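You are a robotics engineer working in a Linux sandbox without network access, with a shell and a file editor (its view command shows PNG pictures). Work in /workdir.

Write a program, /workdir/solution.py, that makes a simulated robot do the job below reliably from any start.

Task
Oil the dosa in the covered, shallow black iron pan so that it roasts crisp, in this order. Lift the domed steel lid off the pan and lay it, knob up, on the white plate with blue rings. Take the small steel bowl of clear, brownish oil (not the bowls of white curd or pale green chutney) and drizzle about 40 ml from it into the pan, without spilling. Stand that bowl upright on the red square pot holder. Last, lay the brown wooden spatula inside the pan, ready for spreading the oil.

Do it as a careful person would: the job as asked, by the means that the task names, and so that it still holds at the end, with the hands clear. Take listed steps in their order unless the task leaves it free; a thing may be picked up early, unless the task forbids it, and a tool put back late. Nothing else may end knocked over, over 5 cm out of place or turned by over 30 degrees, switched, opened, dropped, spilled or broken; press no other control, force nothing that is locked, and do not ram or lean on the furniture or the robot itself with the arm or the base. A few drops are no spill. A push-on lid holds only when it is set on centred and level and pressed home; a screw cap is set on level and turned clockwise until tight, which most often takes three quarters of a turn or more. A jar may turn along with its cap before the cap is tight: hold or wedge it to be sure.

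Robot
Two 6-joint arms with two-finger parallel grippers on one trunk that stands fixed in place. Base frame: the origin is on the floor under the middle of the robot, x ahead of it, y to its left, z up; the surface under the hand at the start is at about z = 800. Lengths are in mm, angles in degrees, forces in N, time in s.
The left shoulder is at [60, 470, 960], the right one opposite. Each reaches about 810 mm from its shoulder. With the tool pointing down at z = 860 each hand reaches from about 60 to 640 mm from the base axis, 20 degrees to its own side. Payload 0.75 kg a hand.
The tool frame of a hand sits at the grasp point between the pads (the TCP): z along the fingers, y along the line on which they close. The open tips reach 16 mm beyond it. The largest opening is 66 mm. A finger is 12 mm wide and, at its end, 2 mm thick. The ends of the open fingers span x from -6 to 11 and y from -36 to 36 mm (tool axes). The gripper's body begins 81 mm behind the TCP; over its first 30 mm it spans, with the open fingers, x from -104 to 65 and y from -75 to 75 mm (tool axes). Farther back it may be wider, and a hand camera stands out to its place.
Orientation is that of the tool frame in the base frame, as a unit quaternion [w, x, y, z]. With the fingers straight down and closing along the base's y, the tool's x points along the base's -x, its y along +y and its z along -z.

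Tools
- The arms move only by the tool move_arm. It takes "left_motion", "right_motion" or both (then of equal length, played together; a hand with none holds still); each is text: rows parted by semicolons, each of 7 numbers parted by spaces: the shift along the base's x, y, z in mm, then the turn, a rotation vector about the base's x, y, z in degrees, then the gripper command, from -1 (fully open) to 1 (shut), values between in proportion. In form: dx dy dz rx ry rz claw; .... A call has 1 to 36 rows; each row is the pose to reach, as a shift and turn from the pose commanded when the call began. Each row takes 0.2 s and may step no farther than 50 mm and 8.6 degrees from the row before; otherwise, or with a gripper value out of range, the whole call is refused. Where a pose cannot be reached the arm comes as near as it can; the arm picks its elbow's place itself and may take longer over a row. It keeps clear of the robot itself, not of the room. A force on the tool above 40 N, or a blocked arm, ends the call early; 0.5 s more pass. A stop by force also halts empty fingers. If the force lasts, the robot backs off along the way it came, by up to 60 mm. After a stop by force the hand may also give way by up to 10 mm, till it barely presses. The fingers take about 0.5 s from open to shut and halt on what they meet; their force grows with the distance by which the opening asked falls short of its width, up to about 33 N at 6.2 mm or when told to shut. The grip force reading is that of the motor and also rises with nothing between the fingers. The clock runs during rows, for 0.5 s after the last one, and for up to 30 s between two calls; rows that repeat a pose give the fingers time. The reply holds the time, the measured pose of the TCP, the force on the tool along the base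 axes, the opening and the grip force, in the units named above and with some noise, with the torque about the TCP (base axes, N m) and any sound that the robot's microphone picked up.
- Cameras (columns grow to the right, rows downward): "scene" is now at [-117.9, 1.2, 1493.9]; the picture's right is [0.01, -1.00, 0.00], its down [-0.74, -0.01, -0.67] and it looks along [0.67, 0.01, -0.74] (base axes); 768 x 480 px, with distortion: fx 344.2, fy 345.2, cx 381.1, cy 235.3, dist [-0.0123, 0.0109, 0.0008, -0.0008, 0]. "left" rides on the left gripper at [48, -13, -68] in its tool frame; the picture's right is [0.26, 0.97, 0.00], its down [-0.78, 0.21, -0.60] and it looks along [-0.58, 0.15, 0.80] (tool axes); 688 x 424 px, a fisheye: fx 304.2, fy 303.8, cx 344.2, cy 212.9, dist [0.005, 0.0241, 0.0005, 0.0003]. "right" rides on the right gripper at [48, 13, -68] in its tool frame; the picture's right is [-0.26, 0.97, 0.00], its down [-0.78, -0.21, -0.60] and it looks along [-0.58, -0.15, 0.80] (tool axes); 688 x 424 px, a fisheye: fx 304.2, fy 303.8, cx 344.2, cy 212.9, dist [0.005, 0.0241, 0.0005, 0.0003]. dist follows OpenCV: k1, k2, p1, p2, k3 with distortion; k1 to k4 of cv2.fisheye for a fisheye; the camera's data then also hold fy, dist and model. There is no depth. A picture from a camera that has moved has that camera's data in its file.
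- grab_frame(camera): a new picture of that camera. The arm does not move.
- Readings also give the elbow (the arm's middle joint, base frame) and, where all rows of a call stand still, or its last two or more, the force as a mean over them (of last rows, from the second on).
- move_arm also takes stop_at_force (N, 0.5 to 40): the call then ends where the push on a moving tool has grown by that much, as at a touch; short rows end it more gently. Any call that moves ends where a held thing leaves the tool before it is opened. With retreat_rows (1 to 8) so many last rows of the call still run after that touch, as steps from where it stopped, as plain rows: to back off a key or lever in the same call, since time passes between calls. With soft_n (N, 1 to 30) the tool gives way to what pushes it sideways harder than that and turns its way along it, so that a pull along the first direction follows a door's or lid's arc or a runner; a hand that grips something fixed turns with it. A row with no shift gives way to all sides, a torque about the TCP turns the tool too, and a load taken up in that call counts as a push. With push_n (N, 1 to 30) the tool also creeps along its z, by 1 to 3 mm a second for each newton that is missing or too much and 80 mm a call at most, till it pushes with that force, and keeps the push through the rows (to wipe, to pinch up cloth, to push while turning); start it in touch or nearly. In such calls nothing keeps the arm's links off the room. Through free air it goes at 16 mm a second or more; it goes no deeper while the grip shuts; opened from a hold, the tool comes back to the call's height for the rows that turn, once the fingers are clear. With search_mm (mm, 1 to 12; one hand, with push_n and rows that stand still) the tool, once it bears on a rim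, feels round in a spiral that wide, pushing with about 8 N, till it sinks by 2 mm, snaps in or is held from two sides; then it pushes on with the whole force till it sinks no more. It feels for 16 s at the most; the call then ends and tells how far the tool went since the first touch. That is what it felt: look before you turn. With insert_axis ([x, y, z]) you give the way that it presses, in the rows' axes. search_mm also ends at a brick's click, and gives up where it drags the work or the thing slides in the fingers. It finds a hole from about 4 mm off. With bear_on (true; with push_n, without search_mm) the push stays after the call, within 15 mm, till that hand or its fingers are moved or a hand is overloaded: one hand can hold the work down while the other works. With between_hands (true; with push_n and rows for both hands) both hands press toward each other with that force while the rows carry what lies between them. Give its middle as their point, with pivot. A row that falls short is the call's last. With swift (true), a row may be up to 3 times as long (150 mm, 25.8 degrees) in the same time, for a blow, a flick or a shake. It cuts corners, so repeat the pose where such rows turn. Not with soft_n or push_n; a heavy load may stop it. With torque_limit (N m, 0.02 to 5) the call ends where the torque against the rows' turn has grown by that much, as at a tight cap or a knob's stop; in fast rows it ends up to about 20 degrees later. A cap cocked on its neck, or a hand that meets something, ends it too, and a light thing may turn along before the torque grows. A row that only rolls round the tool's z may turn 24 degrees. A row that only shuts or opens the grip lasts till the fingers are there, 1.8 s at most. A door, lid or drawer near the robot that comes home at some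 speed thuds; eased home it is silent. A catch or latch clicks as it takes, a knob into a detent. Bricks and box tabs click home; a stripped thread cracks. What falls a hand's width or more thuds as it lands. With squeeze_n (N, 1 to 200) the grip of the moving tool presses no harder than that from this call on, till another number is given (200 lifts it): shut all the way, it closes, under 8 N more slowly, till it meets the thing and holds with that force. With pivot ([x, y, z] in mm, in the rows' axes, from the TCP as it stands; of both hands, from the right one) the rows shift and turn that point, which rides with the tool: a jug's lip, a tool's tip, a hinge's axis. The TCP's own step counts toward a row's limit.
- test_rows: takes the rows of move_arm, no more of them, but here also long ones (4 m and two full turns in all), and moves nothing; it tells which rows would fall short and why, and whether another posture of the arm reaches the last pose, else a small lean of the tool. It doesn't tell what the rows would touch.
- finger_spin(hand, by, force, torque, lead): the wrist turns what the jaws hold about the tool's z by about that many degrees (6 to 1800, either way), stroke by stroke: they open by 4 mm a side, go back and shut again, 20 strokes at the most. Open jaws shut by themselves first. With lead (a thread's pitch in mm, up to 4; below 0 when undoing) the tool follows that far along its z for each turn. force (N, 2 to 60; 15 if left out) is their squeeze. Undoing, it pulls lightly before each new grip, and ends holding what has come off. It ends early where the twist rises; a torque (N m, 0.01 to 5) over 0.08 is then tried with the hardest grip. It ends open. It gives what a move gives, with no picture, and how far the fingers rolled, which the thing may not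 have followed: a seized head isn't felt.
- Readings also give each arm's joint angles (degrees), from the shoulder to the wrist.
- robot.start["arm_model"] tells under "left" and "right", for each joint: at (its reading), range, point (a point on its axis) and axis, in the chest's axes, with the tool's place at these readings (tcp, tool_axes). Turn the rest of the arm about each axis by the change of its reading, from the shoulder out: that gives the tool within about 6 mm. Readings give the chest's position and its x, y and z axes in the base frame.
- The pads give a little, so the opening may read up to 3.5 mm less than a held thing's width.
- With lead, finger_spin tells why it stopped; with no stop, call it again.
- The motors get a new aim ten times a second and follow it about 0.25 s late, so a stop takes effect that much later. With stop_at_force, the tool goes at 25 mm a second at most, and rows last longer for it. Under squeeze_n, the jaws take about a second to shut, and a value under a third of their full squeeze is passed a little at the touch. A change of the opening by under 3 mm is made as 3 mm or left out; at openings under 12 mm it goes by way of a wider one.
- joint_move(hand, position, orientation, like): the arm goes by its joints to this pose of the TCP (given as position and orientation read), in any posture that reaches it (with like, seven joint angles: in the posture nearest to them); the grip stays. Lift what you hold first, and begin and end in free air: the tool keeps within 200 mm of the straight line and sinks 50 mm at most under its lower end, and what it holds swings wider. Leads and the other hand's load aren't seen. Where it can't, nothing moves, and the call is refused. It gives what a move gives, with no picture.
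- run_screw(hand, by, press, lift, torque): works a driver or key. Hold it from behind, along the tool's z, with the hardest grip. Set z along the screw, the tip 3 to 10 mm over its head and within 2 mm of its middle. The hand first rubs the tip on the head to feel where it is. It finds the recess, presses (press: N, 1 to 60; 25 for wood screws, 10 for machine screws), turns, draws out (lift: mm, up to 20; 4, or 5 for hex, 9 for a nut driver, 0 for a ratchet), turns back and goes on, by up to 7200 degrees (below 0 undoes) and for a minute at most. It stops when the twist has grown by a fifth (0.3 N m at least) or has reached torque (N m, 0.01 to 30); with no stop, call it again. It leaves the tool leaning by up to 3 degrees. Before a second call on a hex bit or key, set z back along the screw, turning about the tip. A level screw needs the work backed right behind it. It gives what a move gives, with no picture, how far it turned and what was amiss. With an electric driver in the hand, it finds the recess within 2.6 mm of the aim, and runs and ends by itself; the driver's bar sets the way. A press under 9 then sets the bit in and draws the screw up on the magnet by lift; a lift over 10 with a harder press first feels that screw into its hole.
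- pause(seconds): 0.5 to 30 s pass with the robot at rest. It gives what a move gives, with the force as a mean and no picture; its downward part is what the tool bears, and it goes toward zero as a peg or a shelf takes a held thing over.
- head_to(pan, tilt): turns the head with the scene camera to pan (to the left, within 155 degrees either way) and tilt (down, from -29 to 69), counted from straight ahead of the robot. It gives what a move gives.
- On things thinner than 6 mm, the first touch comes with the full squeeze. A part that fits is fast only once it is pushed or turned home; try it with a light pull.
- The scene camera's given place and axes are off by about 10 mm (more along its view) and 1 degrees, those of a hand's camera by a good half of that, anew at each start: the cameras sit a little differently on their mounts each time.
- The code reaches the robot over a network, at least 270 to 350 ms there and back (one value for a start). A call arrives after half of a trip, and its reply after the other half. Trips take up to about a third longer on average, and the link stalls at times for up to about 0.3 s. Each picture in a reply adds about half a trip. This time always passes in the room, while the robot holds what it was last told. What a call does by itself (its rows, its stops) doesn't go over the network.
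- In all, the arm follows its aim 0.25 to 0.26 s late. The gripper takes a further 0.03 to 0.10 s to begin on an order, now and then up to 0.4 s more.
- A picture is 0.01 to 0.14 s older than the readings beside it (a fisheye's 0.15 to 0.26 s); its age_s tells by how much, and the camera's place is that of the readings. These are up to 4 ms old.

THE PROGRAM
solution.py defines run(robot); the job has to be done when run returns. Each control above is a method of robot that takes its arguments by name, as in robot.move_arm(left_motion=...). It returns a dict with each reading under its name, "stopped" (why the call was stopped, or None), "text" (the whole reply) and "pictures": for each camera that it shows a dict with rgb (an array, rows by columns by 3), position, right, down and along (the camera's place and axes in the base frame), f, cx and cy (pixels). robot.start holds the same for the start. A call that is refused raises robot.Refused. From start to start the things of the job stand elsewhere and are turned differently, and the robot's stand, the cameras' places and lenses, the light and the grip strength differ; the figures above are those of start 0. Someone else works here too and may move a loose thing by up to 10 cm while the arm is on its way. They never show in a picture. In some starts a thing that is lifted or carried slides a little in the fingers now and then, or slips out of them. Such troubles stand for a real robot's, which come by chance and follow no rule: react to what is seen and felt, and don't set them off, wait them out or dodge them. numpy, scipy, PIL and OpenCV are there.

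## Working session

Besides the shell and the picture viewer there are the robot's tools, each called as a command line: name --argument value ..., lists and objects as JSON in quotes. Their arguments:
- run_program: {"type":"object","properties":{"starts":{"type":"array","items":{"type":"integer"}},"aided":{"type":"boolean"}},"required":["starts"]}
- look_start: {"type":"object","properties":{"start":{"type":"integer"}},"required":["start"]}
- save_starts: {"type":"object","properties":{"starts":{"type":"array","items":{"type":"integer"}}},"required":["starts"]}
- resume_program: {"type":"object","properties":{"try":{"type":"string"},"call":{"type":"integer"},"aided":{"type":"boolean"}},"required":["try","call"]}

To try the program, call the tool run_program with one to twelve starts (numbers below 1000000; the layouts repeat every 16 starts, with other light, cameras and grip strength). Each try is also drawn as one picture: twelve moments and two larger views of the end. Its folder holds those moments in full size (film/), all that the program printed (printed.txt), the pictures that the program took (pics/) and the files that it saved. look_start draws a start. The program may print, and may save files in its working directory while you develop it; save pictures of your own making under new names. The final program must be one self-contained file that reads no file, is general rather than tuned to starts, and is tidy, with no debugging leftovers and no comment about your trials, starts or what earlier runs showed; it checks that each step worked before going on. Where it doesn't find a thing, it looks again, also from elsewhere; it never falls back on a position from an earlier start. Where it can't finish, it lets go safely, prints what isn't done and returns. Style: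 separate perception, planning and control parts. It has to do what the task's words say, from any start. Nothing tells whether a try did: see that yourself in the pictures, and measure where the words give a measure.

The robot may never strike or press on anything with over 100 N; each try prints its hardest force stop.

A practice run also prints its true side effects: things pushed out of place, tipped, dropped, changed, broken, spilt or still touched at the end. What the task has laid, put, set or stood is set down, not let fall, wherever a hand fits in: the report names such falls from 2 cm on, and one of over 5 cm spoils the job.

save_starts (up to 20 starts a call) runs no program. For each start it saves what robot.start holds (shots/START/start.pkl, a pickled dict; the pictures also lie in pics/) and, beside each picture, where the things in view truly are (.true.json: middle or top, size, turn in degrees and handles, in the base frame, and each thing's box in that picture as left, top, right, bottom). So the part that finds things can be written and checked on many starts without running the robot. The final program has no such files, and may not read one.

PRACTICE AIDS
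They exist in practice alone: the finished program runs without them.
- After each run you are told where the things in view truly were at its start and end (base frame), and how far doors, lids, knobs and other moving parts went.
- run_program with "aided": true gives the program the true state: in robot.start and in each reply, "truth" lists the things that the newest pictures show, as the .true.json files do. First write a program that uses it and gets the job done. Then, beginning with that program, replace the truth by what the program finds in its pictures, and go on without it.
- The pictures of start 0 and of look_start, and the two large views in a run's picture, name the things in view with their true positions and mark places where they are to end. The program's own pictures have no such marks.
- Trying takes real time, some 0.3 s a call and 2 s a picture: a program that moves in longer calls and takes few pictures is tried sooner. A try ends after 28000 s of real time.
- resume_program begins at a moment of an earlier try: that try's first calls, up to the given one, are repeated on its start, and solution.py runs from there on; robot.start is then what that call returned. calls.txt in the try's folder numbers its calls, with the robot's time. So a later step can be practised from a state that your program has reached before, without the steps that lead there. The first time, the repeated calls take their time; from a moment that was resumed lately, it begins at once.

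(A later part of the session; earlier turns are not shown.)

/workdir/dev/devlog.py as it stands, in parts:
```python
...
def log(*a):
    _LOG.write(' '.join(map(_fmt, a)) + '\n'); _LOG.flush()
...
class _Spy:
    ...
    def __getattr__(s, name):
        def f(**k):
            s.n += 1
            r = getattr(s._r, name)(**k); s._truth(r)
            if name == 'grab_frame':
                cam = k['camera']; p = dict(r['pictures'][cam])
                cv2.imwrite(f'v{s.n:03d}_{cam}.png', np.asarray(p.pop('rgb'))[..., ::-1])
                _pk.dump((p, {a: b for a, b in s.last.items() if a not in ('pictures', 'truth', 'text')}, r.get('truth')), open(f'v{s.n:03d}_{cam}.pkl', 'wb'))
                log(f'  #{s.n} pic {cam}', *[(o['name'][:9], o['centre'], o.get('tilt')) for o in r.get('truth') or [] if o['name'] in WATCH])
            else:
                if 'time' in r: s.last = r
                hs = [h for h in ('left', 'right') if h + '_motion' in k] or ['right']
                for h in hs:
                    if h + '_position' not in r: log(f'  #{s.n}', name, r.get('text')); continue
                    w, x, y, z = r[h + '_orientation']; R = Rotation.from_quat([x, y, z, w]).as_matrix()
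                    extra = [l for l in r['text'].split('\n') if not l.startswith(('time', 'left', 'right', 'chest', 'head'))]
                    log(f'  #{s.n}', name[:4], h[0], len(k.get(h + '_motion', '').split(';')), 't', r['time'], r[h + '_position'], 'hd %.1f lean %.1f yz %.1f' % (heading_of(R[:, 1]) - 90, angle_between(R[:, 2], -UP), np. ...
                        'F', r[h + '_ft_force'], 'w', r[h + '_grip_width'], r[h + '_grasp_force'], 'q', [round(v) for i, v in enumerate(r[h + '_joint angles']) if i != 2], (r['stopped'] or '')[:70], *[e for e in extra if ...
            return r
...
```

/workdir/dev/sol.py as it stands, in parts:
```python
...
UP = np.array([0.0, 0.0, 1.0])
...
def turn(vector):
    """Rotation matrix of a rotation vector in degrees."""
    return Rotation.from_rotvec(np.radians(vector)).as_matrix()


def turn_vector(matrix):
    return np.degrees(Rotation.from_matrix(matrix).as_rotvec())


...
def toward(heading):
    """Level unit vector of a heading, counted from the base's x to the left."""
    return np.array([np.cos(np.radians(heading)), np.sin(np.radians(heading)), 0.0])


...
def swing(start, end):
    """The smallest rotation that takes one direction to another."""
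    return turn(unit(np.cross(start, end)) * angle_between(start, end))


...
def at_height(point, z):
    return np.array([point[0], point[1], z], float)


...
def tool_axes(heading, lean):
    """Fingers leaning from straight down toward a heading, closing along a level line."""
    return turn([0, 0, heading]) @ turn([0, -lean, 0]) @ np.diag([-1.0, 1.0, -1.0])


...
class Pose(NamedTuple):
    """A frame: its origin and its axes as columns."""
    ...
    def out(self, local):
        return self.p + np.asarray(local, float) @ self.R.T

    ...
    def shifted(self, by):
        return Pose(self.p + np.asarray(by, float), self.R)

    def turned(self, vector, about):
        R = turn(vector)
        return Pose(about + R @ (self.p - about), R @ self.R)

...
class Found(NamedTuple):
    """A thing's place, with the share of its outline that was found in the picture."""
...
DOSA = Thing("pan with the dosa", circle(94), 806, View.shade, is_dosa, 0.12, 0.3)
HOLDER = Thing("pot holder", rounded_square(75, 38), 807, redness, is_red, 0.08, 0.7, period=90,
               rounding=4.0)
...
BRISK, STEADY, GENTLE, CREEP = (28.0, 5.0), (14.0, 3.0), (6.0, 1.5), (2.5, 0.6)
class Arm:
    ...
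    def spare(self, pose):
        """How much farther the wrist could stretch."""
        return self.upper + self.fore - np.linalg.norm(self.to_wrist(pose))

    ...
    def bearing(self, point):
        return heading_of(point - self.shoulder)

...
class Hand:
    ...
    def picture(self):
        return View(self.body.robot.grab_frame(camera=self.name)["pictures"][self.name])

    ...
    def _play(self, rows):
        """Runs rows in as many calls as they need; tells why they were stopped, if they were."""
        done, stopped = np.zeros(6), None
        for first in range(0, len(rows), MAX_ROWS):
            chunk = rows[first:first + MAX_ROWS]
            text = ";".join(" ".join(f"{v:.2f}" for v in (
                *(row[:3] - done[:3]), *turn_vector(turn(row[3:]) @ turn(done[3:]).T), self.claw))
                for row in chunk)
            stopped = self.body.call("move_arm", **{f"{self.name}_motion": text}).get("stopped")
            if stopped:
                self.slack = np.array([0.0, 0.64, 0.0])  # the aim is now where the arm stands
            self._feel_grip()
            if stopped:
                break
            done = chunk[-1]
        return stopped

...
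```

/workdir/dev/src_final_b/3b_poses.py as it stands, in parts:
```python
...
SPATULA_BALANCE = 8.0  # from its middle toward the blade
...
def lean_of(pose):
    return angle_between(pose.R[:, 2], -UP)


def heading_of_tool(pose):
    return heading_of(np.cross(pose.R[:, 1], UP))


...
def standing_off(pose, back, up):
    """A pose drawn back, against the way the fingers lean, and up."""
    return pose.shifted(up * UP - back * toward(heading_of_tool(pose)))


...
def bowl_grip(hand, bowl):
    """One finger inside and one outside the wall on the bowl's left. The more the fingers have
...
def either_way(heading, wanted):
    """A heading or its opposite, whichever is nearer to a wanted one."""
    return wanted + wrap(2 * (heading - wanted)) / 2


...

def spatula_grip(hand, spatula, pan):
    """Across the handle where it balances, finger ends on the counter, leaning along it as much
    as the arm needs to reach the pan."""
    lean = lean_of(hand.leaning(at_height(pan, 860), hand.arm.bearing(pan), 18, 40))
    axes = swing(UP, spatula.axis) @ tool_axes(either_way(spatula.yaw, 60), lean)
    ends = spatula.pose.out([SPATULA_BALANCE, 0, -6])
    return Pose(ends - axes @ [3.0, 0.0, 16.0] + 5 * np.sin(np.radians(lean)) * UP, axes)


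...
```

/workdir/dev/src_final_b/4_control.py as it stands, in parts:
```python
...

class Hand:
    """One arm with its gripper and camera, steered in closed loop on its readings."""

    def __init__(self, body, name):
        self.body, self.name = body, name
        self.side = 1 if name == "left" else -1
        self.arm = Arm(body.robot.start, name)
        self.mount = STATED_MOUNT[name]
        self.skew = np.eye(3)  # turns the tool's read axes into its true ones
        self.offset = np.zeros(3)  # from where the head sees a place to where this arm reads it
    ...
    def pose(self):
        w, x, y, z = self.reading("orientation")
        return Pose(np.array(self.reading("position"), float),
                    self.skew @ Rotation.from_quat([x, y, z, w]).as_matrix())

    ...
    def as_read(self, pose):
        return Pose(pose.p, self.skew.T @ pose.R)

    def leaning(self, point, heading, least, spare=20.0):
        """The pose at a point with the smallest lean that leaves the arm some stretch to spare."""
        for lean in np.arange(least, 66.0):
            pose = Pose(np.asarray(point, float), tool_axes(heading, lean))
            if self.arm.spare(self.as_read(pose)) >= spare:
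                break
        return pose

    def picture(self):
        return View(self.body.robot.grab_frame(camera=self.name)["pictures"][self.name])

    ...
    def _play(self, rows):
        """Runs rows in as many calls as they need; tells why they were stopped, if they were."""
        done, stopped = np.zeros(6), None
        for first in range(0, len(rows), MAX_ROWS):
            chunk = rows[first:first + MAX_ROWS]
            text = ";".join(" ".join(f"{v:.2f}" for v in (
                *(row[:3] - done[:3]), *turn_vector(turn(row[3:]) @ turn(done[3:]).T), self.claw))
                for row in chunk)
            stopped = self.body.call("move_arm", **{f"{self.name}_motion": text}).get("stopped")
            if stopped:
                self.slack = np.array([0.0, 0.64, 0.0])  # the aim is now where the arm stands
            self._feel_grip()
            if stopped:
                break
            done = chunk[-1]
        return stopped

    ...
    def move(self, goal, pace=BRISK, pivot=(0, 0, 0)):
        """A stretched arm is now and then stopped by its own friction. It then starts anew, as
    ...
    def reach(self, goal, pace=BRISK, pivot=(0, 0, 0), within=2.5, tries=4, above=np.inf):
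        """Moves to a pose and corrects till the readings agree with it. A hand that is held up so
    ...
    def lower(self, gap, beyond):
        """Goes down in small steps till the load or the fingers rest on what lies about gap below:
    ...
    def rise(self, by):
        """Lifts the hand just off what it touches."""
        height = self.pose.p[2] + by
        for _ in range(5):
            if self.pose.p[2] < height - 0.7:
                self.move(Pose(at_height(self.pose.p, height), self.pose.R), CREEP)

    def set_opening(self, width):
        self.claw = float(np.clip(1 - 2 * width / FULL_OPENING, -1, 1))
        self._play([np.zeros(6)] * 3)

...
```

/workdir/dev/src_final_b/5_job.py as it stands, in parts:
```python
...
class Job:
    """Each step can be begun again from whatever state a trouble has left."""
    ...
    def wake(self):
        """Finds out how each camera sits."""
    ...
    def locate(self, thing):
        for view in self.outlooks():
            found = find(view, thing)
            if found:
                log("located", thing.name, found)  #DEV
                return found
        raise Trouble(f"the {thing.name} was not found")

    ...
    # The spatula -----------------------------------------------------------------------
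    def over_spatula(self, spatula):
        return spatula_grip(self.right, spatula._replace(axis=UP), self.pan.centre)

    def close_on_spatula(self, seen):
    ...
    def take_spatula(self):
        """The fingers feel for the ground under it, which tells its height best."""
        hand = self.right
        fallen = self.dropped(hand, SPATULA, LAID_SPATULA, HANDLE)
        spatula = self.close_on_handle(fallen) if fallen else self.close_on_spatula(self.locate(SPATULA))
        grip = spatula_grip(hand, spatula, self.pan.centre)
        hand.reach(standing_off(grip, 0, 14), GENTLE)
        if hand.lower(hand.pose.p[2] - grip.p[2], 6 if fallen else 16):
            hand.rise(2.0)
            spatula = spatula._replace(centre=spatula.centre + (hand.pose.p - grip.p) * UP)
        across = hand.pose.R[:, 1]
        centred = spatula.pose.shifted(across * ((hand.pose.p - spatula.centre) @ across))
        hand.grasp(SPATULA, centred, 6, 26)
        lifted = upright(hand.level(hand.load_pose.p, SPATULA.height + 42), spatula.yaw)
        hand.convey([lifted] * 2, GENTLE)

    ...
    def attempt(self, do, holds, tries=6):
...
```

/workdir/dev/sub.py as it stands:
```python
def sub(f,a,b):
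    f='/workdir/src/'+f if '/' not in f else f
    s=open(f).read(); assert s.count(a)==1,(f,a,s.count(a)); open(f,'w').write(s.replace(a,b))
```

```bash
cd /workdir && python3 - <<'EOF'
import sys
sys.path.insert(0,'dev')
from sub import sub
sub('3b_poses.py', '''def spatula_grip(hand, spatula, pan):
    """Across the handle where it balances, finger ends on the counter, leaning along it as much
    as the arm needs to reach the pan."""
    lean = lean_of(hand.leaning(at_height(pan, 860), hand.arm.bearing(pan), 18, 40))
    axes = swing(UP, spatula.axis) @ tool_axes(either_way(spatula.yaw, 60), lean)
    ends = spatula.pose.out([SPATULA_BALANCE, 0, -6])
    return Pose(ends - axes @ [3.0, 0.0, 16.0] + 5 * np.sin(np.radians(lean)) * UP, axes)
''', '''def spatula_grips(hand, spatula, pan):
    """Across the handle where it balances, finger ends on the counter, leaning along it as much
    as the arm needs to reach the pan. Then the same, rolled ever farther from the robot's body."""
    lean = lean_of(hand.leaning(at_height(pan, 860), hand.arm.bearing(pan), 18, 40))
    heading = either_way(spatula.yaw, 60)
    axes = swing(UP, spatula.axis) @ tool_axes(heading, lean)
    ends = spatula.pose.out([SPATULA_BALANCE, 0, -6])
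    grip = Pose(ends - axes @ [3.0, 0.0, 16.0] + 5 * np.sin(np.radians(lean)) * UP, axes)
    return [grip.turned(roll * toward(heading), spatula.centre) for roll in (0, 7, 12, 17)]
''')
sub('4_control.py', '''    def picture(self):
''', '''    def meets_body(self, goal):
        """Whether the robot's own body would keep the arm from a pose."""
        start, goal = self.as_read(self.pose), self.as_read(goal)
        row = (*(goal.p - start.p), *turn_vector(goal.R @ start.R.T), self.claw)
        reply = self.body.robot.test_rows(**{f"{self.name}_motion": row_text(row)})
        return "robot's body" in reply["text"]

    def picture(self):
''')
sub('4_control.py', '''            text = ";".join(" ".join(f"{v:.2f}" for v in (
                *(row[:3] - done[:3]), *turn_vector(turn(row[3:]) @ turn(done[3:]).T), self.claw))
                for row in chunk)
''', '''            text = ";".join(row_text((*(row[:3] - done[:3]),
                                      *turn_vector(turn(row[3:]) @ turn(done[3:]).T), self.claw))
                            for row in chunk)
''')
sub('4_control.py', '''class Hand:
''', '''def row_text(numbers):
    return " ".join(f"{number:.2f}" for number in numbers)


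class Hand:
''')
sub('5_job.py', '''    def over_spatula(self, spatula):
        return spatula_grip(self.right, spatula._replace(axis=UP), self.pan.centre)
''', '''    def grip_on(self, spatula):
        """The first grip for which the robot's own body leaves room, with some to spare."""
        grips = spatula_grips(self.right, spatula, self.pan.centre)
        return next((grip for grip in grips[:-1] if not self.right.meets_body(grip.shifted([-3, 0, -8]))),
                    grips[-1])

    def over_spatula(self, spatula):
        return self.grip_on(spatula._replace(axis=UP))
''')
sub('5_job.py', '''        grip = spatula_grip(hand, spatula, self.pan.centre)
        hand.reach(standing_off(grip, 0, 14), GENTLE)
        if hand.lower(hand.pose.p[2] - grip.p[2], 6 if fallen else 16):
            hand.rise(2.0)
''', '''        grip = self.grip_on(spatula)
        slant = abs(grip.R[2, 1])  # one finger then meets the ground early, and rises as it shuts
        log("slant", np.degrees(np.arcsin(slant)))  #DEV
        if slant > 0.1:
            hand.set_opening(SPATULA_OPENING - 12)
        hand.reach(standing_off(grip, 0, 14), GENTLE)
        if hand.lower(hand.pose.p[2] - grip.p[2], 6 if fallen else 16):
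            hand.rise(2.0 - 8 * slant)
''')
EOF
cat > dev/e29.py <<'EOF'
# practice experiment: only the spatula step, and where the held bowl could be set down
def run(robot):
    job = Job(robot); job.wake()
    print(job.attempt(job.lay_lid, job.lid_is_laid))
    job.holder = job.locate(HOLDER); job.pan = job.locate(DOSA)
    print(job.attempt(job.lay_spatula, job.spatula_is_laid, 3))
    if robot.start['truth'] and abs(job.pan.centre[1] - 50) < 20:
        hand = job.right; hand.move(Pose(np.array([380., -330, 980]), tool_axes(50, 45)))
        for y in (-150, -250, -330, -400, -470, -530):
            line = ''
            for x in (290, 310, 330, 350, 370, 390, 410):
                c = np.array([x, y, 873.]); g = bowl_grip(hand, Found(c, UP, 1))
                line += f' {x}:{"X" if hand.meets_body(g) else "ok"}({heading_of_tool(g):.0f})'
            log('B', y, line)
EOF
sed -i "s/                    if h + '_position' not in r: log(f'  #{s.n}', name, r.get('text')); continue/                    if h + '_position' not in r: log(f'  #{s.n}', name, r.get('text')[:90]); continue/" dev/devlog.py
dev/build.sh dev/e29.py
```

```text
(no output)
```

run_program --starts '[3005,3002,3009]' --aided true

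```text
start 3005: the program ran to its end; ended at 185 s after 141 calls; force stops 0; side effects: none; picture: runs/045_start3005/film.png
truly, at the start (base frame, mm): steel pan lid middle [400.0, 50.0, 852.0], turned -90.0 degrees; dinner plate middle [380.0, 370.0, 812.0], turned -90.0 degrees; steel oil bowl middle [688.0, -116.0, 831.0], turned -90.0 degrees; iron dosa pan middle [400.0, 50.0, 813.0], turned -90.0 degrees; pot holder middle [419.0, -252.0, 806.0], turned -150.0 degrees; wooden spatula middle [236.0, -394.0, 807.0], turned 75.0 degrees; right burner knob middle [588.0, 76.0, 881.0], turned to 0.0 degrees (shut 0.0, open 170.0); middle burner knob middle [588.0, 307.0, 881.0], turned to 0.0 degrees (shut 0.0, open 170.0); oil spoon middle [565.0, -150.0, 807.0], turned 82.0 degrees
truly, at the end (base frame, mm): steel pan lid middle [380.0, 370.0, 851.0], turned -90.0 degrees; dinner plate middle [380.0, 370.0, 812.0], turned -90.0 degrees; steel oil bowl middle [688.0, -116.0, 831.0], turned -90.0 degrees; iron dosa pan middle [400.0, 50.0, 813.0], turned -90.0 degrees; pot holder middle [419.0, -252.0, 806.0], turned -150.0 degrees; wooden spatula middle [402.0, 53.0, 823.0], turned 58.0 degrees; lid middle [685.0, -345.0, 957.0], turned 180.0 degrees; cinnamon jar middle [685.0, -345.0, 923.0], turned 180.0 degrees; paprika jar middle [690.0, -345.0, 1045.0], turned 180.0 degrees; oil spoon middle [565.0, -150.0, 807.0], turned 82.0 degrees; lid middle [690.0, -345.0, 1079.0], turned 180.0 degrees; iron turner middle [260.0, 541.0, 804.0], turned -90.0 degrees; tongs middle [565.0, -595.0, 815.0], turned -90.0 degrees; lid middle [722.0, -213.0, 940.0], turned -72.0 degrees; dish cloth middle [303.0, -653.0, 801.0], its own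 corners [[224.0, -568.0, 801.0], [219.0, -727.0, 801.0], [378.0, -734.0, 801.0], [383.0, -575.0, 801.0]], 100% lying open; oil jar middle [722.0, -213.0, 874.0], turned -72.0 degrees
truly, parts that move: right burner knob turns from 0 (shut) to 170 (open) degrees: 0 at the start, 0 to 0 on the way, 0 at the end; middle burner knob turns from 0 (shut) to 170 (open) degrees: 0 at the start, 0 to 0 on the way, 0 at the end; left burner knob turns from 0 (shut) to 170 (open) degrees: 0 at the start, 0 to 0 on the way, 0 at the end; top right drawers drawer slides from 0 (shut) to 475 (open) mm: 0 at the start, 0 to 0 on the way, 0 at the end; second right drawers drawer slides from 0 (shut) to 475 (open) mm: 0 at the start, 0 to 0 on the way, 0 at the end
True
True

start 3002: the program ran to its end; ended at 215 s after 119 calls; force stops 0; side effects: none; picture: runs/045_start3002/film.png
truly, at the start (base frame, mm): steel pan lid middle [400.0, 0.0, 852.0], turned -90.0 degrees; dinner plate middle [450.0, 438.0, 812.0], turned -90.0 degrees; steel oil bowl middle [688.0, -166.0, 831.0], turned -90.0 degrees; iron dosa pan middle [400.0, 0.0, 813.0], turned -90.0 degrees; pot holder middle [402.0, -418.0, 806.0], turned -157.0 degrees; wooden spatula middle [244.0, -431.0, 807.0], turned -84.0 degrees; right burner knob middle [588.0, 25.0, 881.0], turned to 0.0 degrees (shut 0.0, open 170.0); middle burner knob middle [588.0, 257.0, 881.0], turned to 0.0 degrees (shut 0.0, open 170.0); oil spoon middle [565.0, -200.0, 807.0], turned 82.0 degrees; low pan support middle [778.0, 26.0, 925.0], turned -45.0 degrees
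truly, at the end (base frame, mm): steel pan lid middle [453.0, 448.0, 851.0], turned -90.0 degrees; dinner plate middle [450.0, 440.0, 812.0], turned -90.0 degrees; steel oil bowl middle [688.0, -166.0, 831.0], turned -90.0 degrees; iron dosa pan middle [400.0, 0.0, 813.0], turned -90.0 degrees; pot holder middle [402.0, -418.0, 806.0], turned -157.0 degrees; wooden spatula middle [401.0, 2.0, 823.0], turned -131.0 degrees; iron turner middle [260.0, 491.0, 804.0], turned -90.0 degrees; left burner knob middle [588.0, 483.0, 881.0], turned to 0.0 degrees (shut 0.0, open 170.0); lid middle [690.0, -395.0, 1079.0], turned 180.0 degrees; paprika jar middle [690.0, -395.0, 1045.0], turned 180.0 degrees; dish cloth middle [303.0, -703.0, 801.0], its own corners [[224.0, -618.0, 801.0], [219.0, -777.0, 801.0], [378.0, -785.0, 801.0], [383.0, -625.0, 801.0]], 100% lying open; lid middle [685.0, -395.0, 957.0], turned 180.0 degrees; middle burner knob middle [588.0, 257.0, 881.0], turned to 0.0 degrees (shut 0.0, open 170.0); cinnamon jar middle [685.0, -395.0, 923.0], turned 180.0 degrees
truly, parts that move: right burner knob turns from 0 (shut) to 170 (open) degrees: 0 at the start, 0 to 0 on the way, 0 at the end; middle burner knob turns from 0 (shut) to 170 (open) degrees: 0 at the start, 0 to 0 on the way, 0 at the end; left burner knob turns from 0 (shut) to 170 (open) degrees: 0 at the start, 0 to 0 on the way, 0 at the end; top right drawers drawer slides from 0 (shut) to 475 (open) mm: 0 at the start, 0 to 0 on the way, 0 at the end; second right drawers drawer slides from 0 (shut) to 475 (open) mm: 0 at the start, 0 to 0 on the way, 0 at the end
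True
Trouble: the spatula slipped out of the fingers.
True

start 3009: the program ran to its end; ended at 165 s after 91 calls; force stops 0; side effects: none; picture: runs/045_start3009/film.png
truly, at the start (base frame, mm): steel pan lid middle [400.0, -50.0, 852.0], turned -90.0 degrees; dinner plate middle [380.0, 270.0, 812.0], turned -90.0 degrees; steel oil bowl middle [688.0, -216.0, 831.0], turned -90.0 degrees; iron dosa pan middle [400.0, -50.0, 813.0], turned -90.0 degrees; pot holder middle [411.0, -423.0, 806.0], turned -96.0 degrees; wooden spatula middle [234.0, -386.0, 807.0], turned 90.0 degrees; right burner knob middle [588.0, -25.0, 881.0], turned to 0.0 degrees (shut 0.0, open 170.0); lid middle [721.0, -313.0, 940.0], turned -72.0 degrees; middle burner knob middle [588.0, 207.0, 881.0], turned to 0.0 degrees (shut 0.0, open 170.0); oil spoon middle [565.0, -250.0, 807.0], turned 82.0 degrees; black pepper jar middle [780.0, -445.0, 1045.0], turned 180.0 degrees; oil jar middle [721.0, -313.0, 874.0], turned -72.0 degrees; turmeric jar middle [765.0, -445.0, 923.0], turned 180.0 degrees; spice rack middle [778.0, -443.0, 951.0], turned -90.0 degrees; lid middle [786.0, -363.0, 913.0], turned -90.0 degrees; salt jar middle [786.0, -363.0, 860.0], turned -90.0 degrees
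truly, at the end (base frame, mm): steel pan lid middle [380.0, 274.0, 851.0], turned -92.0 degrees; dinner plate middle [380.0, 270.0, 812.0], turned -90.0 degrees; steel oil bowl middle [688.0, -216.0, 831.0], turned -90.0 degrees; iron dosa pan middle [400.0, -50.0, 813.0], turned -90.0 degrees; pot holder middle [411.0, -423.0, 806.0], turned -96.0 degrees; wooden spatula middle [403.0, -50.0, 823.0], turned 52.0 degrees; iron turner middle [260.0, 441.0, 804.0], turned -90.0 degrees; left burner knob middle [588.0, 433.0, 881.0], turned to 0.0 degrees (shut 0.0, open 170.0); lid middle [690.0, -445.0, 1079.0], turned 180.0 degrees; paprika jar middle [690.0, -445.0, 1045.0], turned 180.0 degrees; lid middle [685.0, -445.0, 957.0], turned 180.0 degrees; cinnamon jar middle [685.0, -445.0, 923.0], turned 180.0 degrees; dish cloth middle [303.0, -753.0, 801.0], its own corners [[224.0, -668.0, 801.0], [219.0, -827.0, 801.0], [378.0, -835.0, 801.0], [383.0, -675.0, 801.0]], 100% lying open
truly, parts that move: right burner knob turns from 0 (shut) to 170 (open) degrees: 0 at the start, 0 to 0 on the way, 0 at the end; middle burner knob turns from 0 (shut) to 170 (open) degrees: 0 at the start, 0 to 0 on the way, 0 at the end; left burner knob turns from 0 (shut) to 170 (open) degrees: 0 at the start, 0 to 0 on the way, 0 at the end; top right drawers drawer slides from 0 (shut) to 475 (open) mm: 0 at the start, 0 to 0 on the way, 0 at the end
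True
True
```

```bash
cd /workdir && cp dev/final_b.py solution.py; grep '^B' runs/045_start3005/log.txt; for s in 3005 3009; do echo == $s; awk '/^slant/{c=14} c-->0' runs/045_start$s/log.txt | cut -c1-135; done; echo == 3002; awk '/^slant/{c++} c>=1' runs/045_start3002/log.txt | grep -v ' test ' | cut -c1-150 | head -64
```

```text
B -150  290:ok(87) 310:ok(85) 330:ok(83) 350:ok(81) 370:ok(79) 390:ok(77) 410:ok(75)
B -250  290:ok(77) 310:ok(74) 330:ok(72) 350:ok(70) 370:ok(68) 390:ok(67) 410:ok(65)
B -330  290:ok(64) 310:ok(62) 330:ok(60) 350:ok(59) 370:ok(57) 390:ok(56) 410:ok(55)
B -400  290:ok(50) 310:ok(49) 330:ok(48) 350:ok(47) 370:ok(46) 390:ok(45) 410:ok(44)
B -470  290:ok(33) 310:ok(33) 330:ok(33) 350:ok(33) 370:ok(33) 390:ok(33) 410:ok(33)
B -530  290:ok(18) 310:ok(20) 330:ok(20) 350:ok(21) 370:ok(22) 390:ok(23) 410:ok(23)
== 3005
slant 12.0
  #66 move r 3 t 110.5 [236.7, -405.2, 845.8] hd 73.7 lean 24.8 yz 12.7 F [-2.3, -1.5, 4.6] w 28.1 0.0 q [-5, -9, 151, 31, 50, -99] 
  #67 move r 4 t 112.1 [238.5, -399.5, 834.0] hd 73.2 lean 24.7 yz 12.2 F [2.7, -2.0, 8.1] w 28.1 0.0 q [-3, -6, 152, 34, 46, -101] 
  #68 move r 3 t 113.5 [238.3, -399.7, 825.5] hd 73.4 lean 24.6 yz 12.3 F [2.4, 0.6, 7.4] w 28.1 0.0 q [-3, -4, 152, 35, 44, -103] 
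  #69 move r 2 t 114.7 [238.2, -399.6, 823.8] hd 73.4 lean 24.6 yz 12.3 F [3.0, 0.6, 7.8] w 28.1 0.0 q [-3, -3, 153, 36, 43, -103] 
  #70 move r 2 t 116.0 [238.2, -399.5, 822.7] hd 73.4 lean 24.6 yz 12.3 F [2.7, 0.3, 7.7] w 28.1 0.1 q [-3, -3, 153, 36, 43, -104] 
  #71 move r 2 t 117.2 [237.8, -399.6, 820.9] hd 73.4 lean 24.7 yz 12.4 F [1.0, -0.1, 7.6] w 28.1 0.0 q [-3, -3, 153, 36, 43, -104] 
  #72 move r 2 t 118.4 [237.7, -399.3, 820.2] hd 73.3 lean 24.6 yz 12.3 F [3.5, -0.1, 7.7] w 28.1 0.1 q [-3, -3, 153, 36, 43, -104] 
  #73 move r 2 t 119.6 [237.8, -399.4, 819.8] hd 73.4 lean 24.7 yz 12.2 F [-2.1, -3.4, 17.0] w 27.4 0.2 q [-3, -2, 153, 37, 42, -105] 
  #74 move r 2 t 120.8 [237.8, -399.5, 819.7] hd 73.3 lean 24.6 yz 12.2 F [1.9, -1.7, 13.4] w 27.4 0.1 q [-3, -2, 153, 37, 42, -105] 
  #75 move r 3 t 122.5 [237.8, -399.7, 819.6] hd 73.2 lean 24.7 yz 12.2 F [2.8, -1.3, 10.6] w 14.1 29.8 q [-3, -2, 153, 37, 42, -105] 
  #76 move r 8 t 125.0 [238.2, -399.5, 860.0] hd 73.1 lean 24.3 yz 12.0 F [-0.3, 1.3, -11.5] w 14.1 30.2 q [-3, -12, 150, 30, 52, -95] 
  #77 move r 2 t 126.2 [239.5, -401.5, 861.2] hd 72.7 lean 24.4 yz 11.7 F [6.2, 0.9, -8.5] w 14.1 29.5 q [-4, -12, 150, 30, 52, -95] 
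  #78 move r 5 t 128.0 [249.0, -359.6, 858.7] hd 72.1 lean 24.7 yz 12.7 F [-11.3, -2.4, 2.4] w 14.1 30.2 q [8, -9, 148, 34, 48, -86] 
== 3009
slant 0.0
  #58 move r 6 t 109.8 [241.0, -386.9, 840.3] hd 88.5 lean 21.5 yz -0.4 F [11.0, -1.9, -2.9] w 40.0 0.1 q [3, -12, 155, 34, 40, -113] 
  #59 move r 2 t 111.0 [237.6, -387.2, 837.9] hd 88.5 lean 20.9 yz -0.3 F [12.4, -0.7, -6.4] w 40.0 0.0 q [4, -12, 155, 34, 39, -112] 
  #60 move r 3 t 112.5 [237.2, -387.0, 829.3] hd 88.7 lean 20.9 yz -0.6 F [0.4, -1.0, 9.7] w 40.0 0.1 q [4, -10, 156, 36, 37, -115] 
  #61 move r 2 t 113.7 [236.9, -386.4, 828.2] hd 88.6 lean 20.9 yz -0.6 F [0.7, -1.7, 7.8] w 40.0 0.0 q [4, -10, 156, 37, 36, -115] 
  #62 move r 2 t 115.0 [236.5, -386.5, 827.2] hd 88.8 lean 20.9 yz -0.6 F [2.2, -0.8, 8.8] w 40.0 0.0 q [4, -9, 156, 37, 36, -116] 
  #63 move r 2 t 116.3 [236.8, -386.4, 825.7] hd 88.8 lean 20.9 yz -0.6 F [1.8, 0.4, 8.1] w 40.0 0.0 q [4, -9, 156, 37, 36, -116] 
  #64 move r 2 t 117.6 [236.9, -386.4, 824.5] hd 88.6 lean 21.0 yz -0.7 F [1.4, -1.4, 8.5] w 40.0 0.0 q [4, -8, 156, 38, 35, -116] 
  #65 move r 2 t 118.8 [236.7, -386.5, 823.5] hd 88.6 lean 21.0 yz -0.7 F [1.4, -1.4, 8.6] w 40.0 0.0 q [4, -8, 157, 38, 35, -117] 
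  #66 move r 2 t 120.1 [236.1, -386.5, 822.1] hd 88.7 lean 20.9 yz -0.4 F [-0.4, -1.1, 8.2] w 40.0 0.0 q [4, -8, 157, 38, 35, -117] 
  #67 move r 2 t 121.4 [235.8, -386.5, 821.0] hd 88.8 lean 20.9 yz -0.3 F [-3.1, 0.3, 7.7] w 40.0 0.2 q [4, -8, 157, 38, 35, -118] 
  #68 move r 2 t 122.7 [235.8, -386.5, 820.9] hd 88.8 lean 20.9 yz -0.3 F [-2.5, 0.0, 7.5] w 40.0 0.0 q [4, -8, 157, 38, 35, -118] 
  #69 move r 2 t 124.0 [235.7, -386.5, 820.9] hd 88.8 lean 20.9 yz -0.3 F [-2.7, -0.3, 6.9] w 40.0 0.1 q [4, -8, 157, 38, 35, -118] 
  #70 move r 2 t 125.3 [236.1, -386.4, 820.2] hd 88.8 lean 20.9 yz -0.4 F [-0.9, -0.9, 8.1] w 40.0 0.1 q [4, -7, 157, 39, 34, -118] 
== 3002
slant 0.0
  #59 move r 7 t 112.5 [241.3, -433.6, 834.8] hd -258.2 lean 15.1 yz -0.0 F [2.9, 1.1, 6.5] w 40.1 0.1 q [-4, -9, 152, 21, 44, -122] 
  #60 move r 3 t 114.0 [242.0, -433.6, 825.8] hd -258.2 lean 15.1 yz -0.2 F [1.3, -0.4, 8.3] w 40.1 0.1 q [-4, -7, 152, 22, 41, -124] 
  #61 move r 2 t 115.3 [241.3, -434.4, 824.2] hd -258.2 lean 15.1 yz -0.0 F [2.0, 1.0, 7.3] w 40.1 0.1 q [-5, -7, 153, 23, 41, -124] 
  #62 move r 2 t 116.5 [241.4, -434.4, 821.7] hd -258.3 lean 15.3 yz -0.0 F [-0.6, -0.7, 8.1] w 40.1 0.1 q [-5, -6, 153, 23, 40, -125] 
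  #63 move r 2 t 117.8 [241.5, -434.5, 820.7] hd -258.5 lean 15.2 yz -0.1 F [-0.2, 0.1, 6.2] w 40.1 0.1 q [-5, -6, 153, 23, 40, -125] 
  #64 move r 2 t 119.1 [241.7, -434.5, 820.2] hd -258.3 lean 15.1 yz -0.2 F [2.0, 0.2, 7.4] w 40.1 0.1 q [-5, -6, 153, 23, 40, -125] 
  #65 move r 2 t 120.4 [240.8, -434.4, 819.0] hd -258.2 lean 15.1 yz -0.2 F [1.9, 0.6, 5.9] w 40.1 0.1 q [-5, -6, 153, 23, 39, -126] 
  #66 move r 2 t 121.7 [240.9, -434.4, 818.1] hd -258.3 lean 15.1 yz -0.2 F [-3.5, -1.8, 16.8] w 40.5 0.5 q [-5, -6, 153, 24, 39, -126] 
  #67 move r 2 t 122.9 [240.9, -434.4, 818.0] hd -258.3 lean 15.1 yz -0.2 F [0.8, -1.8, 8.8] w 40.5 0.4 q [-5, -5, 153, 24, 39, -126] 
  #68 move r 2 t 124.2 [242.1, -435.3, 820.7] hd -258.7 lean 15.1 yz -0.7 F [4.4, 0.5, -9.2] w 40.1 0.1 q [-5, -6, 153, 23, 39, -125] 
  #69 move r 3 t 125.9 [242.2, -435.3, 820.8] hd -258.7 lean 15.1 yz -0.7 F [2.2, 0.0, -2.5] w 13.6 26.3 q [-5, -6, 153, 23, 39, -125] 
  #70 move r 8 t 128.4 [244.1, -434.5, 857.9] hd -258.7 lean 15.2 yz -0.8 F [-0.7, -0.8, 4.5] w 0.0 20.2 q [-5, -14, 150, 20, 50, -120] stopped in row
TROUBLE the spatula slipped out of the fingers
  #71 move r 10 t 131.3 [244.9, -435.1, 907.6] hd -258.6 lean 15.3 yz -0.9 F [0.7, 2.3, -10.1] w 0.0 20.2 q [-5, -23, 145, 17, 62, -115] 
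  #72 move r 22 t 136.6 [305.3, -459.1, 1117.3] hd 0.2 lean 18.7 yz -4.3 F [-6.3, -2.8, -9.0] w 66.0 0.0 q [8, -32, 110, -6, 84, 6] 
  #73 pic scene ('steel oil', [688.0, -166.0, 831.0], 0) ('wooden sp', [245.0, -431.0, 807.0], 0)
followed pan with the dosa <[386.   14.5 806. ] tilt [-0.  -0.1] sup 0.86 yaw 0>
  #74 pic scene ('steel oil', [688.0, -166.0, 831.0], 0) ('wooden sp', [245.0, -431.0, 807.0], 0)
dropped spatula <[ 233.8 -414.8  807. ] tilt [ 0.  -0.1] sup 0.99 yaw -85>
  #75 test_rows every row is in reach
  #76 move r 20 t 144.1 [243.5, -480.2, 951.6] hd -265.7 lean 15.8 yz 0.1 F [-0.3, 0.7, 7.8] w 66.0 0.1 q [-19, -26, 138, 15, 75, -118] 
  #77 move r 3 t 145.8 [243.8, -480.3, 950.7] hd -265.6 lean 15.8 yz 0.2 F [-0.9, 1.1, 4.7] w 39.8 0.1 q [-19, -26, 138, 15, 75, -118] 
  #78 test_rows every row is in reach
  #79 move r 5 t 148.0 [242.3, -465.9, 898.1] hd -264.8 lean 15.5 yz -0.1 F [0.2, -1.9, 7.0] w 39.8 0.1 q [-15, -21, 146, 16, 62, -119] 
  #80 pic right ('steel oil', [688.0, -166.0, 831.0], 0) ('wooden sp', [245.0, -431.0, 807.0], 0)
handle <[ 239.8 -425.4  807. ] tilt [-0.  0.] sup 0.99 yaw -85> <[ 234.7 -421.1  800.1] tilt [ 0.  -2.3] sup 0.96 yaw -80>
  #81 test_rows every row is in reach
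  #82 move r 5 t 152.6 [238.4, -435.6, 862.5] hd -259.9 lean 14.9 yz -0.1 F [0.5, -2.6, 7.3] w 39.8 0.1 q [-5, -16, 150, 19, 51, -118] 
  #83 pic right ('steel oil', [688.0, -166.0, 831.0], 0) ('wooden sp', [245.0, -431.0, 807.0], 0)
handle <[ 235.6 -426.1  807. ] tilt [-0.  0.] sup 0.99 yaw -80> <[ 239.3 -422.   803.6] tilt [ 0.2 -0.7] sup 0.96 yaw -80>
  #84 test_rows every row is in reach
slant 0.0
  #85 move r 6 t 157.1 [241.1, -433.6, 833.6] hd -260.6 lean 15.5 yz -0.1 F [0.1, 0.8, 7.3] w 39.8 0.1 q [-5, -9, 152, 22, 43, -122] 
  #86 move r 3 t 158.6 [241.5, -433.6, 825.0] hd -260.6 lean 15.5 yz -0.1 F [1.8, 0.6, 7.4] w 39.8 0.1 q [-5, -7, 153, 23, 41, -123] 
  #87 move r 2 t 159.9 [241.2, -434.0, 823.3] hd -260.6 lean 15.5 yz 0.0 F [-0.9, 1.3, 6.9] w 39.8 0.1 q [-5, -7, 153, 24, 40, -123] 
  #88 move r 2 t 161.2 [241.8, -433.8, 821.8] hd -260.7 lean 15.5 yz 0.0 F [-0.4, -1.5, 7.7] w 39.8 0.1 q [-5, -6, 153, 24, 40, -124] 
  #89 move r 2 t 162.4 [241.9, -434.6, 820.5] hd -260.5 lean 15.5 yz -0.1 F [2.1, 0.7, 7.7] w 39.8 0.1 q [-5, -6, 153, 24, 39, -124] 
  #90 move r 2 t 163.7 [241.1, -434.5, 819.8] hd -260.5 lean 15.5 yz -0.1 F [2.2, -0.5, 7.2] w 39.8 0.1 q [-5, -6, 153, 24, 39, -124] 
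  #91 move r 2 t 165.0 [241.3, -434.8, 818.1] hd -260.6 lean 15.5 yz 0.0 F [-0.4, -0.7, 10.9] w 39.8 0.3 q [-5, -6, 153, 24, 39, -124] 
  #92 move r 2 t 166.2 [241.6, -434.8, 818.0] hd -260.6 lean 15.5 yz -0.1 F [-0.6, -1.6, 19.4] w 40.5 1.3 q [-5, -6, 153, 24, 39, -125] 
  #93 move r 2 t 167.5 [241.5, -434.9, 818.0] hd -260.6 lean 15.6 yz -0.1 F [-0.6, -1.7, 15.2] w 40.5 0.6 q [-5, -6, 153, 24, 39, -125] 
  #94 move r 2 t 168.8 [241.7, -434.9, 818.9] hd -260.5 lean 15.5 yz -0.3 F [6.0, -0.1, -9.2] w 39.8 0.0 q [-5, -6, 153, 24, 39, -125] 
  #95 move r 2 t 170.1 [241.5, -434.9, 819.4] hd -260.7 lean 15.6 yz -0.3 F [1.5, 2.0, -11.2] w 39.8 0.1 q [-5, -6, 153, 24, 39, -125] 
  #96 move r 3 t 171.9 [242.4, -435.0, 820.4] hd -260.7 lean 15.5 yz -0.6 F [5.0, 0.3, -2.5] w 13.6 25.4 q [-5, -6, 153, 24, 39, -125] 
  #97 move r 8 t 174.4 [243.9, -436.2, 861.3] hd -260.7 lean 15.2 yz -0.5 F [0.8, -0.7, -10.8] w 13.6 26.2 q [-5, -15, 150, 19, 50, -118] 
  #98 move r 2 t 175.7 [243.1, -434.5, 863.0] hd -260.6 lean 15.5 yz -0.7 F [11.7, 1.0, -4.3] w 13.6 25.8 q [-5, -16, 150, 20, 51, -118] 
  #99 move r 4 t 177.3 [251.1, -395.3, 859.7] hd -264.3 lean 15.2 yz -0.0 F [-8.7, -2.9, 1.5] w 13.6 26.2 q [7, -14, 149, 21, 46, -104] 
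  #100 move r 5 t 179.2 [270.0, -356.8, 861.6] hd -268.5 lean 15.4 yz -0.8 F [-8.5, -4.3, 0.7] w 13.6 26.1 q [16, -10, 145, 22, 42, -91] 
  #101 move r 4 t 180.9 [282.9, -318.7, 860.6] hd 87.1 lean 15.6 yz -1.2 F [-7.9, -4.7, 1.8] w 13.3 25.8 q [24, -6, 142, 22, 39, -79] 
  #102 move r 4 t 182.6 [294.8, -280.5, 861.3] hd 83.4 lean 15.4 yz -1.5 F [-8.2, -6.7, 2.2] w 13.3 25.9 q [32, -2, 136, 19, 37, -66] 
  #103 move r 5 t 184.4 [308.5, -241.6, 862.3] hd 79.1 lean 15.4 yz -1.5 F [-7.5, -7.4, 2.3] w 13.3 26.5 q [37, 2, 130, 16, 36, -54] 
  #104 move r 5 t 186.3 [321.5, -202.4, 861.0] hd 75.3 lean 15.9 yz -2.0 F [-8.5, -7.3, 0.5] w 13.3 25.9 q [42, 7, 124, 12, 35, -43] 
  #105 move r 4 t 188.0 [334.0, -162.3, 861.5] hd 71.0 lean 15.9 yz -2.0 F [-9.0, -10.1, 0.2] w 13.3 25.8 q [46, 13, 116, 8, 37, -31] 
  #106 move r 4 t 189.6 [346.0, -123.4, 861.0] hd 67.2 lean 16.1 yz -2.4 F [-7.1, -9.4, 0.0] w 13.3 25.7 q [49, 18, 107, 4, 39, -21] 
  #107 move r 4 t 191.3 [361.3, -82.2, 860.1] hd 63.2 lean 16.2 yz -2.0 F [-8.4, -11.8, 0.9] w 13.3 26.3 q [52, 25, 97, 2, 43, -13] 
  #108 move r 4 t 193.0 [370.7, -46.7, 861.2] hd 59.4 lean 16.0 yz -2.4 F [-7.6, -11.9, 0.1] w 13.3 26.6 q [54, 30, 87, -1, 47, -5] 
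  #109 move r 5 t 194.9 [386.3, -5.3, 861.7] hd 55.2 lean 16.3 yz -2.5 F [-11.1, -16.3, 0.1] w 13.3 26.3 q [56, 38, 73, -3, 53, 2] 
  #110 move r 2 t 196.1 [385.0, -4.9, 861.2] hd 54.9 lean 16.3 yz -2.7 F [11.5, 15.7, -3.2] w 13.3 26.4 q [56, 38, 73, -4, 53, 3] 
  #111 pic scene ('steel oil', [688.0, -166.0, 831.0], 0) ('wooden sp', [386.0, 6.0, 849.0], 1)
in hand <[366.6  16.4 848.5] tilt [-0. -0.] sup 0.62 yaw 234> [390.    3.6 848.5] [  6.  -10.6   0. ]
followed pan with the dosa <[384.4  12.3 806. ] tilt [ 0. -0.] sup 0.86 yaw 0>
  #112 move r 3 t 199.6 [402.1, -9.2, 861.0] hd 53.2 lean 16.6 yz -2.5 F [-11.8, -16.4, 0.4] w 13.3 26.2 q [54, 39, 71, -3, 54, 2] 
  #113 move r 2 t 200.8 [403.3, -8.0, 861.4] hd 53.6 lean 16.4 yz -2.8 F [-11.7, -16.3, -1.2] w 13.3 26.3 q [54, 40, 70, -3, 55, 2] 
```

```bash
cd /workdir && sed -i 's/grip.shifted(\[-3, 0, -8\])/grip.shifted([-7, 0, -8])/' src/5_job.py && grep -n "shifted(\[-7" src/5_job.py | awk '{print length}' && cat runs/041_start3002/printed.txt && tail -82 runs/041_start3002/calls.txt | tr '\n' ';' | sed 's/move_arm/m/g; s/grab_frame/PIC/g' && echo && ls runs/041_start3002/pics | grep png | tail -18 | tr '\n' ' '; ls runs/041_start3002/film
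```

```text
110
Trouble: the spatula slipped out of the fingers.
Trouble: the right arm was stopped on its way.
Done, with about 40 ml of oil in the pan.
152 344.0 s PIC;153 345.9 s PIC;154 347.0 s PIC;155 356.5 s m;156 356.8 s PIC;157 360.2 s m;158 362.7 s m;159 363.1 s PIC;160 365.3 s m;161 365.7 s PIC;162 368.7 s m;163 369.1 s PIC;164 371.8 s m;165 373.3 s m;166 374.5 s m;167 375.8 s m;168 377.1 s m;169 378.4 s m;170 379.6 s m;171 380.9 s m;172 382.2 s m;173 383.4 s m;174 385.1 s m;175 387.4 s m;176 388.7 s m;177 390.3 s m;178 392.5 s m;179 395.4 s m;180 400.2 s m;181 400.6 s PIC;182 401.7 s PIC;183 407.1 s m;184 408.8 s m;185 410.7 s m;186 411.0 s PIC;187 414.8 s m;188 415.2 s PIC;189 419.2 s m;190 420.7 s m;191 422.4 s m;192 425.2 s m;193 430.1 s m;194 430.5 s PIC;195 431.6 s PIC;196 437.2 s m;197 438.8 s m;198 440.7 s m;199 441.1 s PIC;200 445.1 s m;201 445.4 s PIC;202 449.6 s m;203 451.0 s m;204 452.3 s m;205 453.6 s m;206 454.8 s m;207 456.1 s m;208 457.8 s m;209 460.0 s m;210 461.3 s m;211 463.2 s m;212 465.1 s m;213 466.9 s m;214 468.8 s m;215 470.7 s m;216 472.3 s m;217 474.3 s m;218 476.1 s m;219 478.0 s m;220 479.3 s m;221 479.7 s PIC;222 483.1 s m;223 484.4 s m;224 484.8 s PIC;225 488.8 s m;226 490.1 s m;227 491.7 s m;228 494.6 s m;229 499.5 s m;230 499.9 s PIC;231 502.1 s PIC;232 503.3 s PIC;233 505.1 s PIC;
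185_right.png 188_right.png 191_right.png 193_right.png 212_scene.png 213_scene.png 217_right.png 219_right.png 226_scene.png 227_scene.png 231_right.png 233_right.png 255_scene.png 258_scene.png 264_scene.png 265_scene.png 266_scene.png 267_scene.png 00_0s.png
01_41s.png
02_75s.png
03_102s.png
04_147s.png
05_230s.png
06_314s.png
07_385s.png
08_425s.png
09_479s.png
10_500s.png
11_505s.png
```

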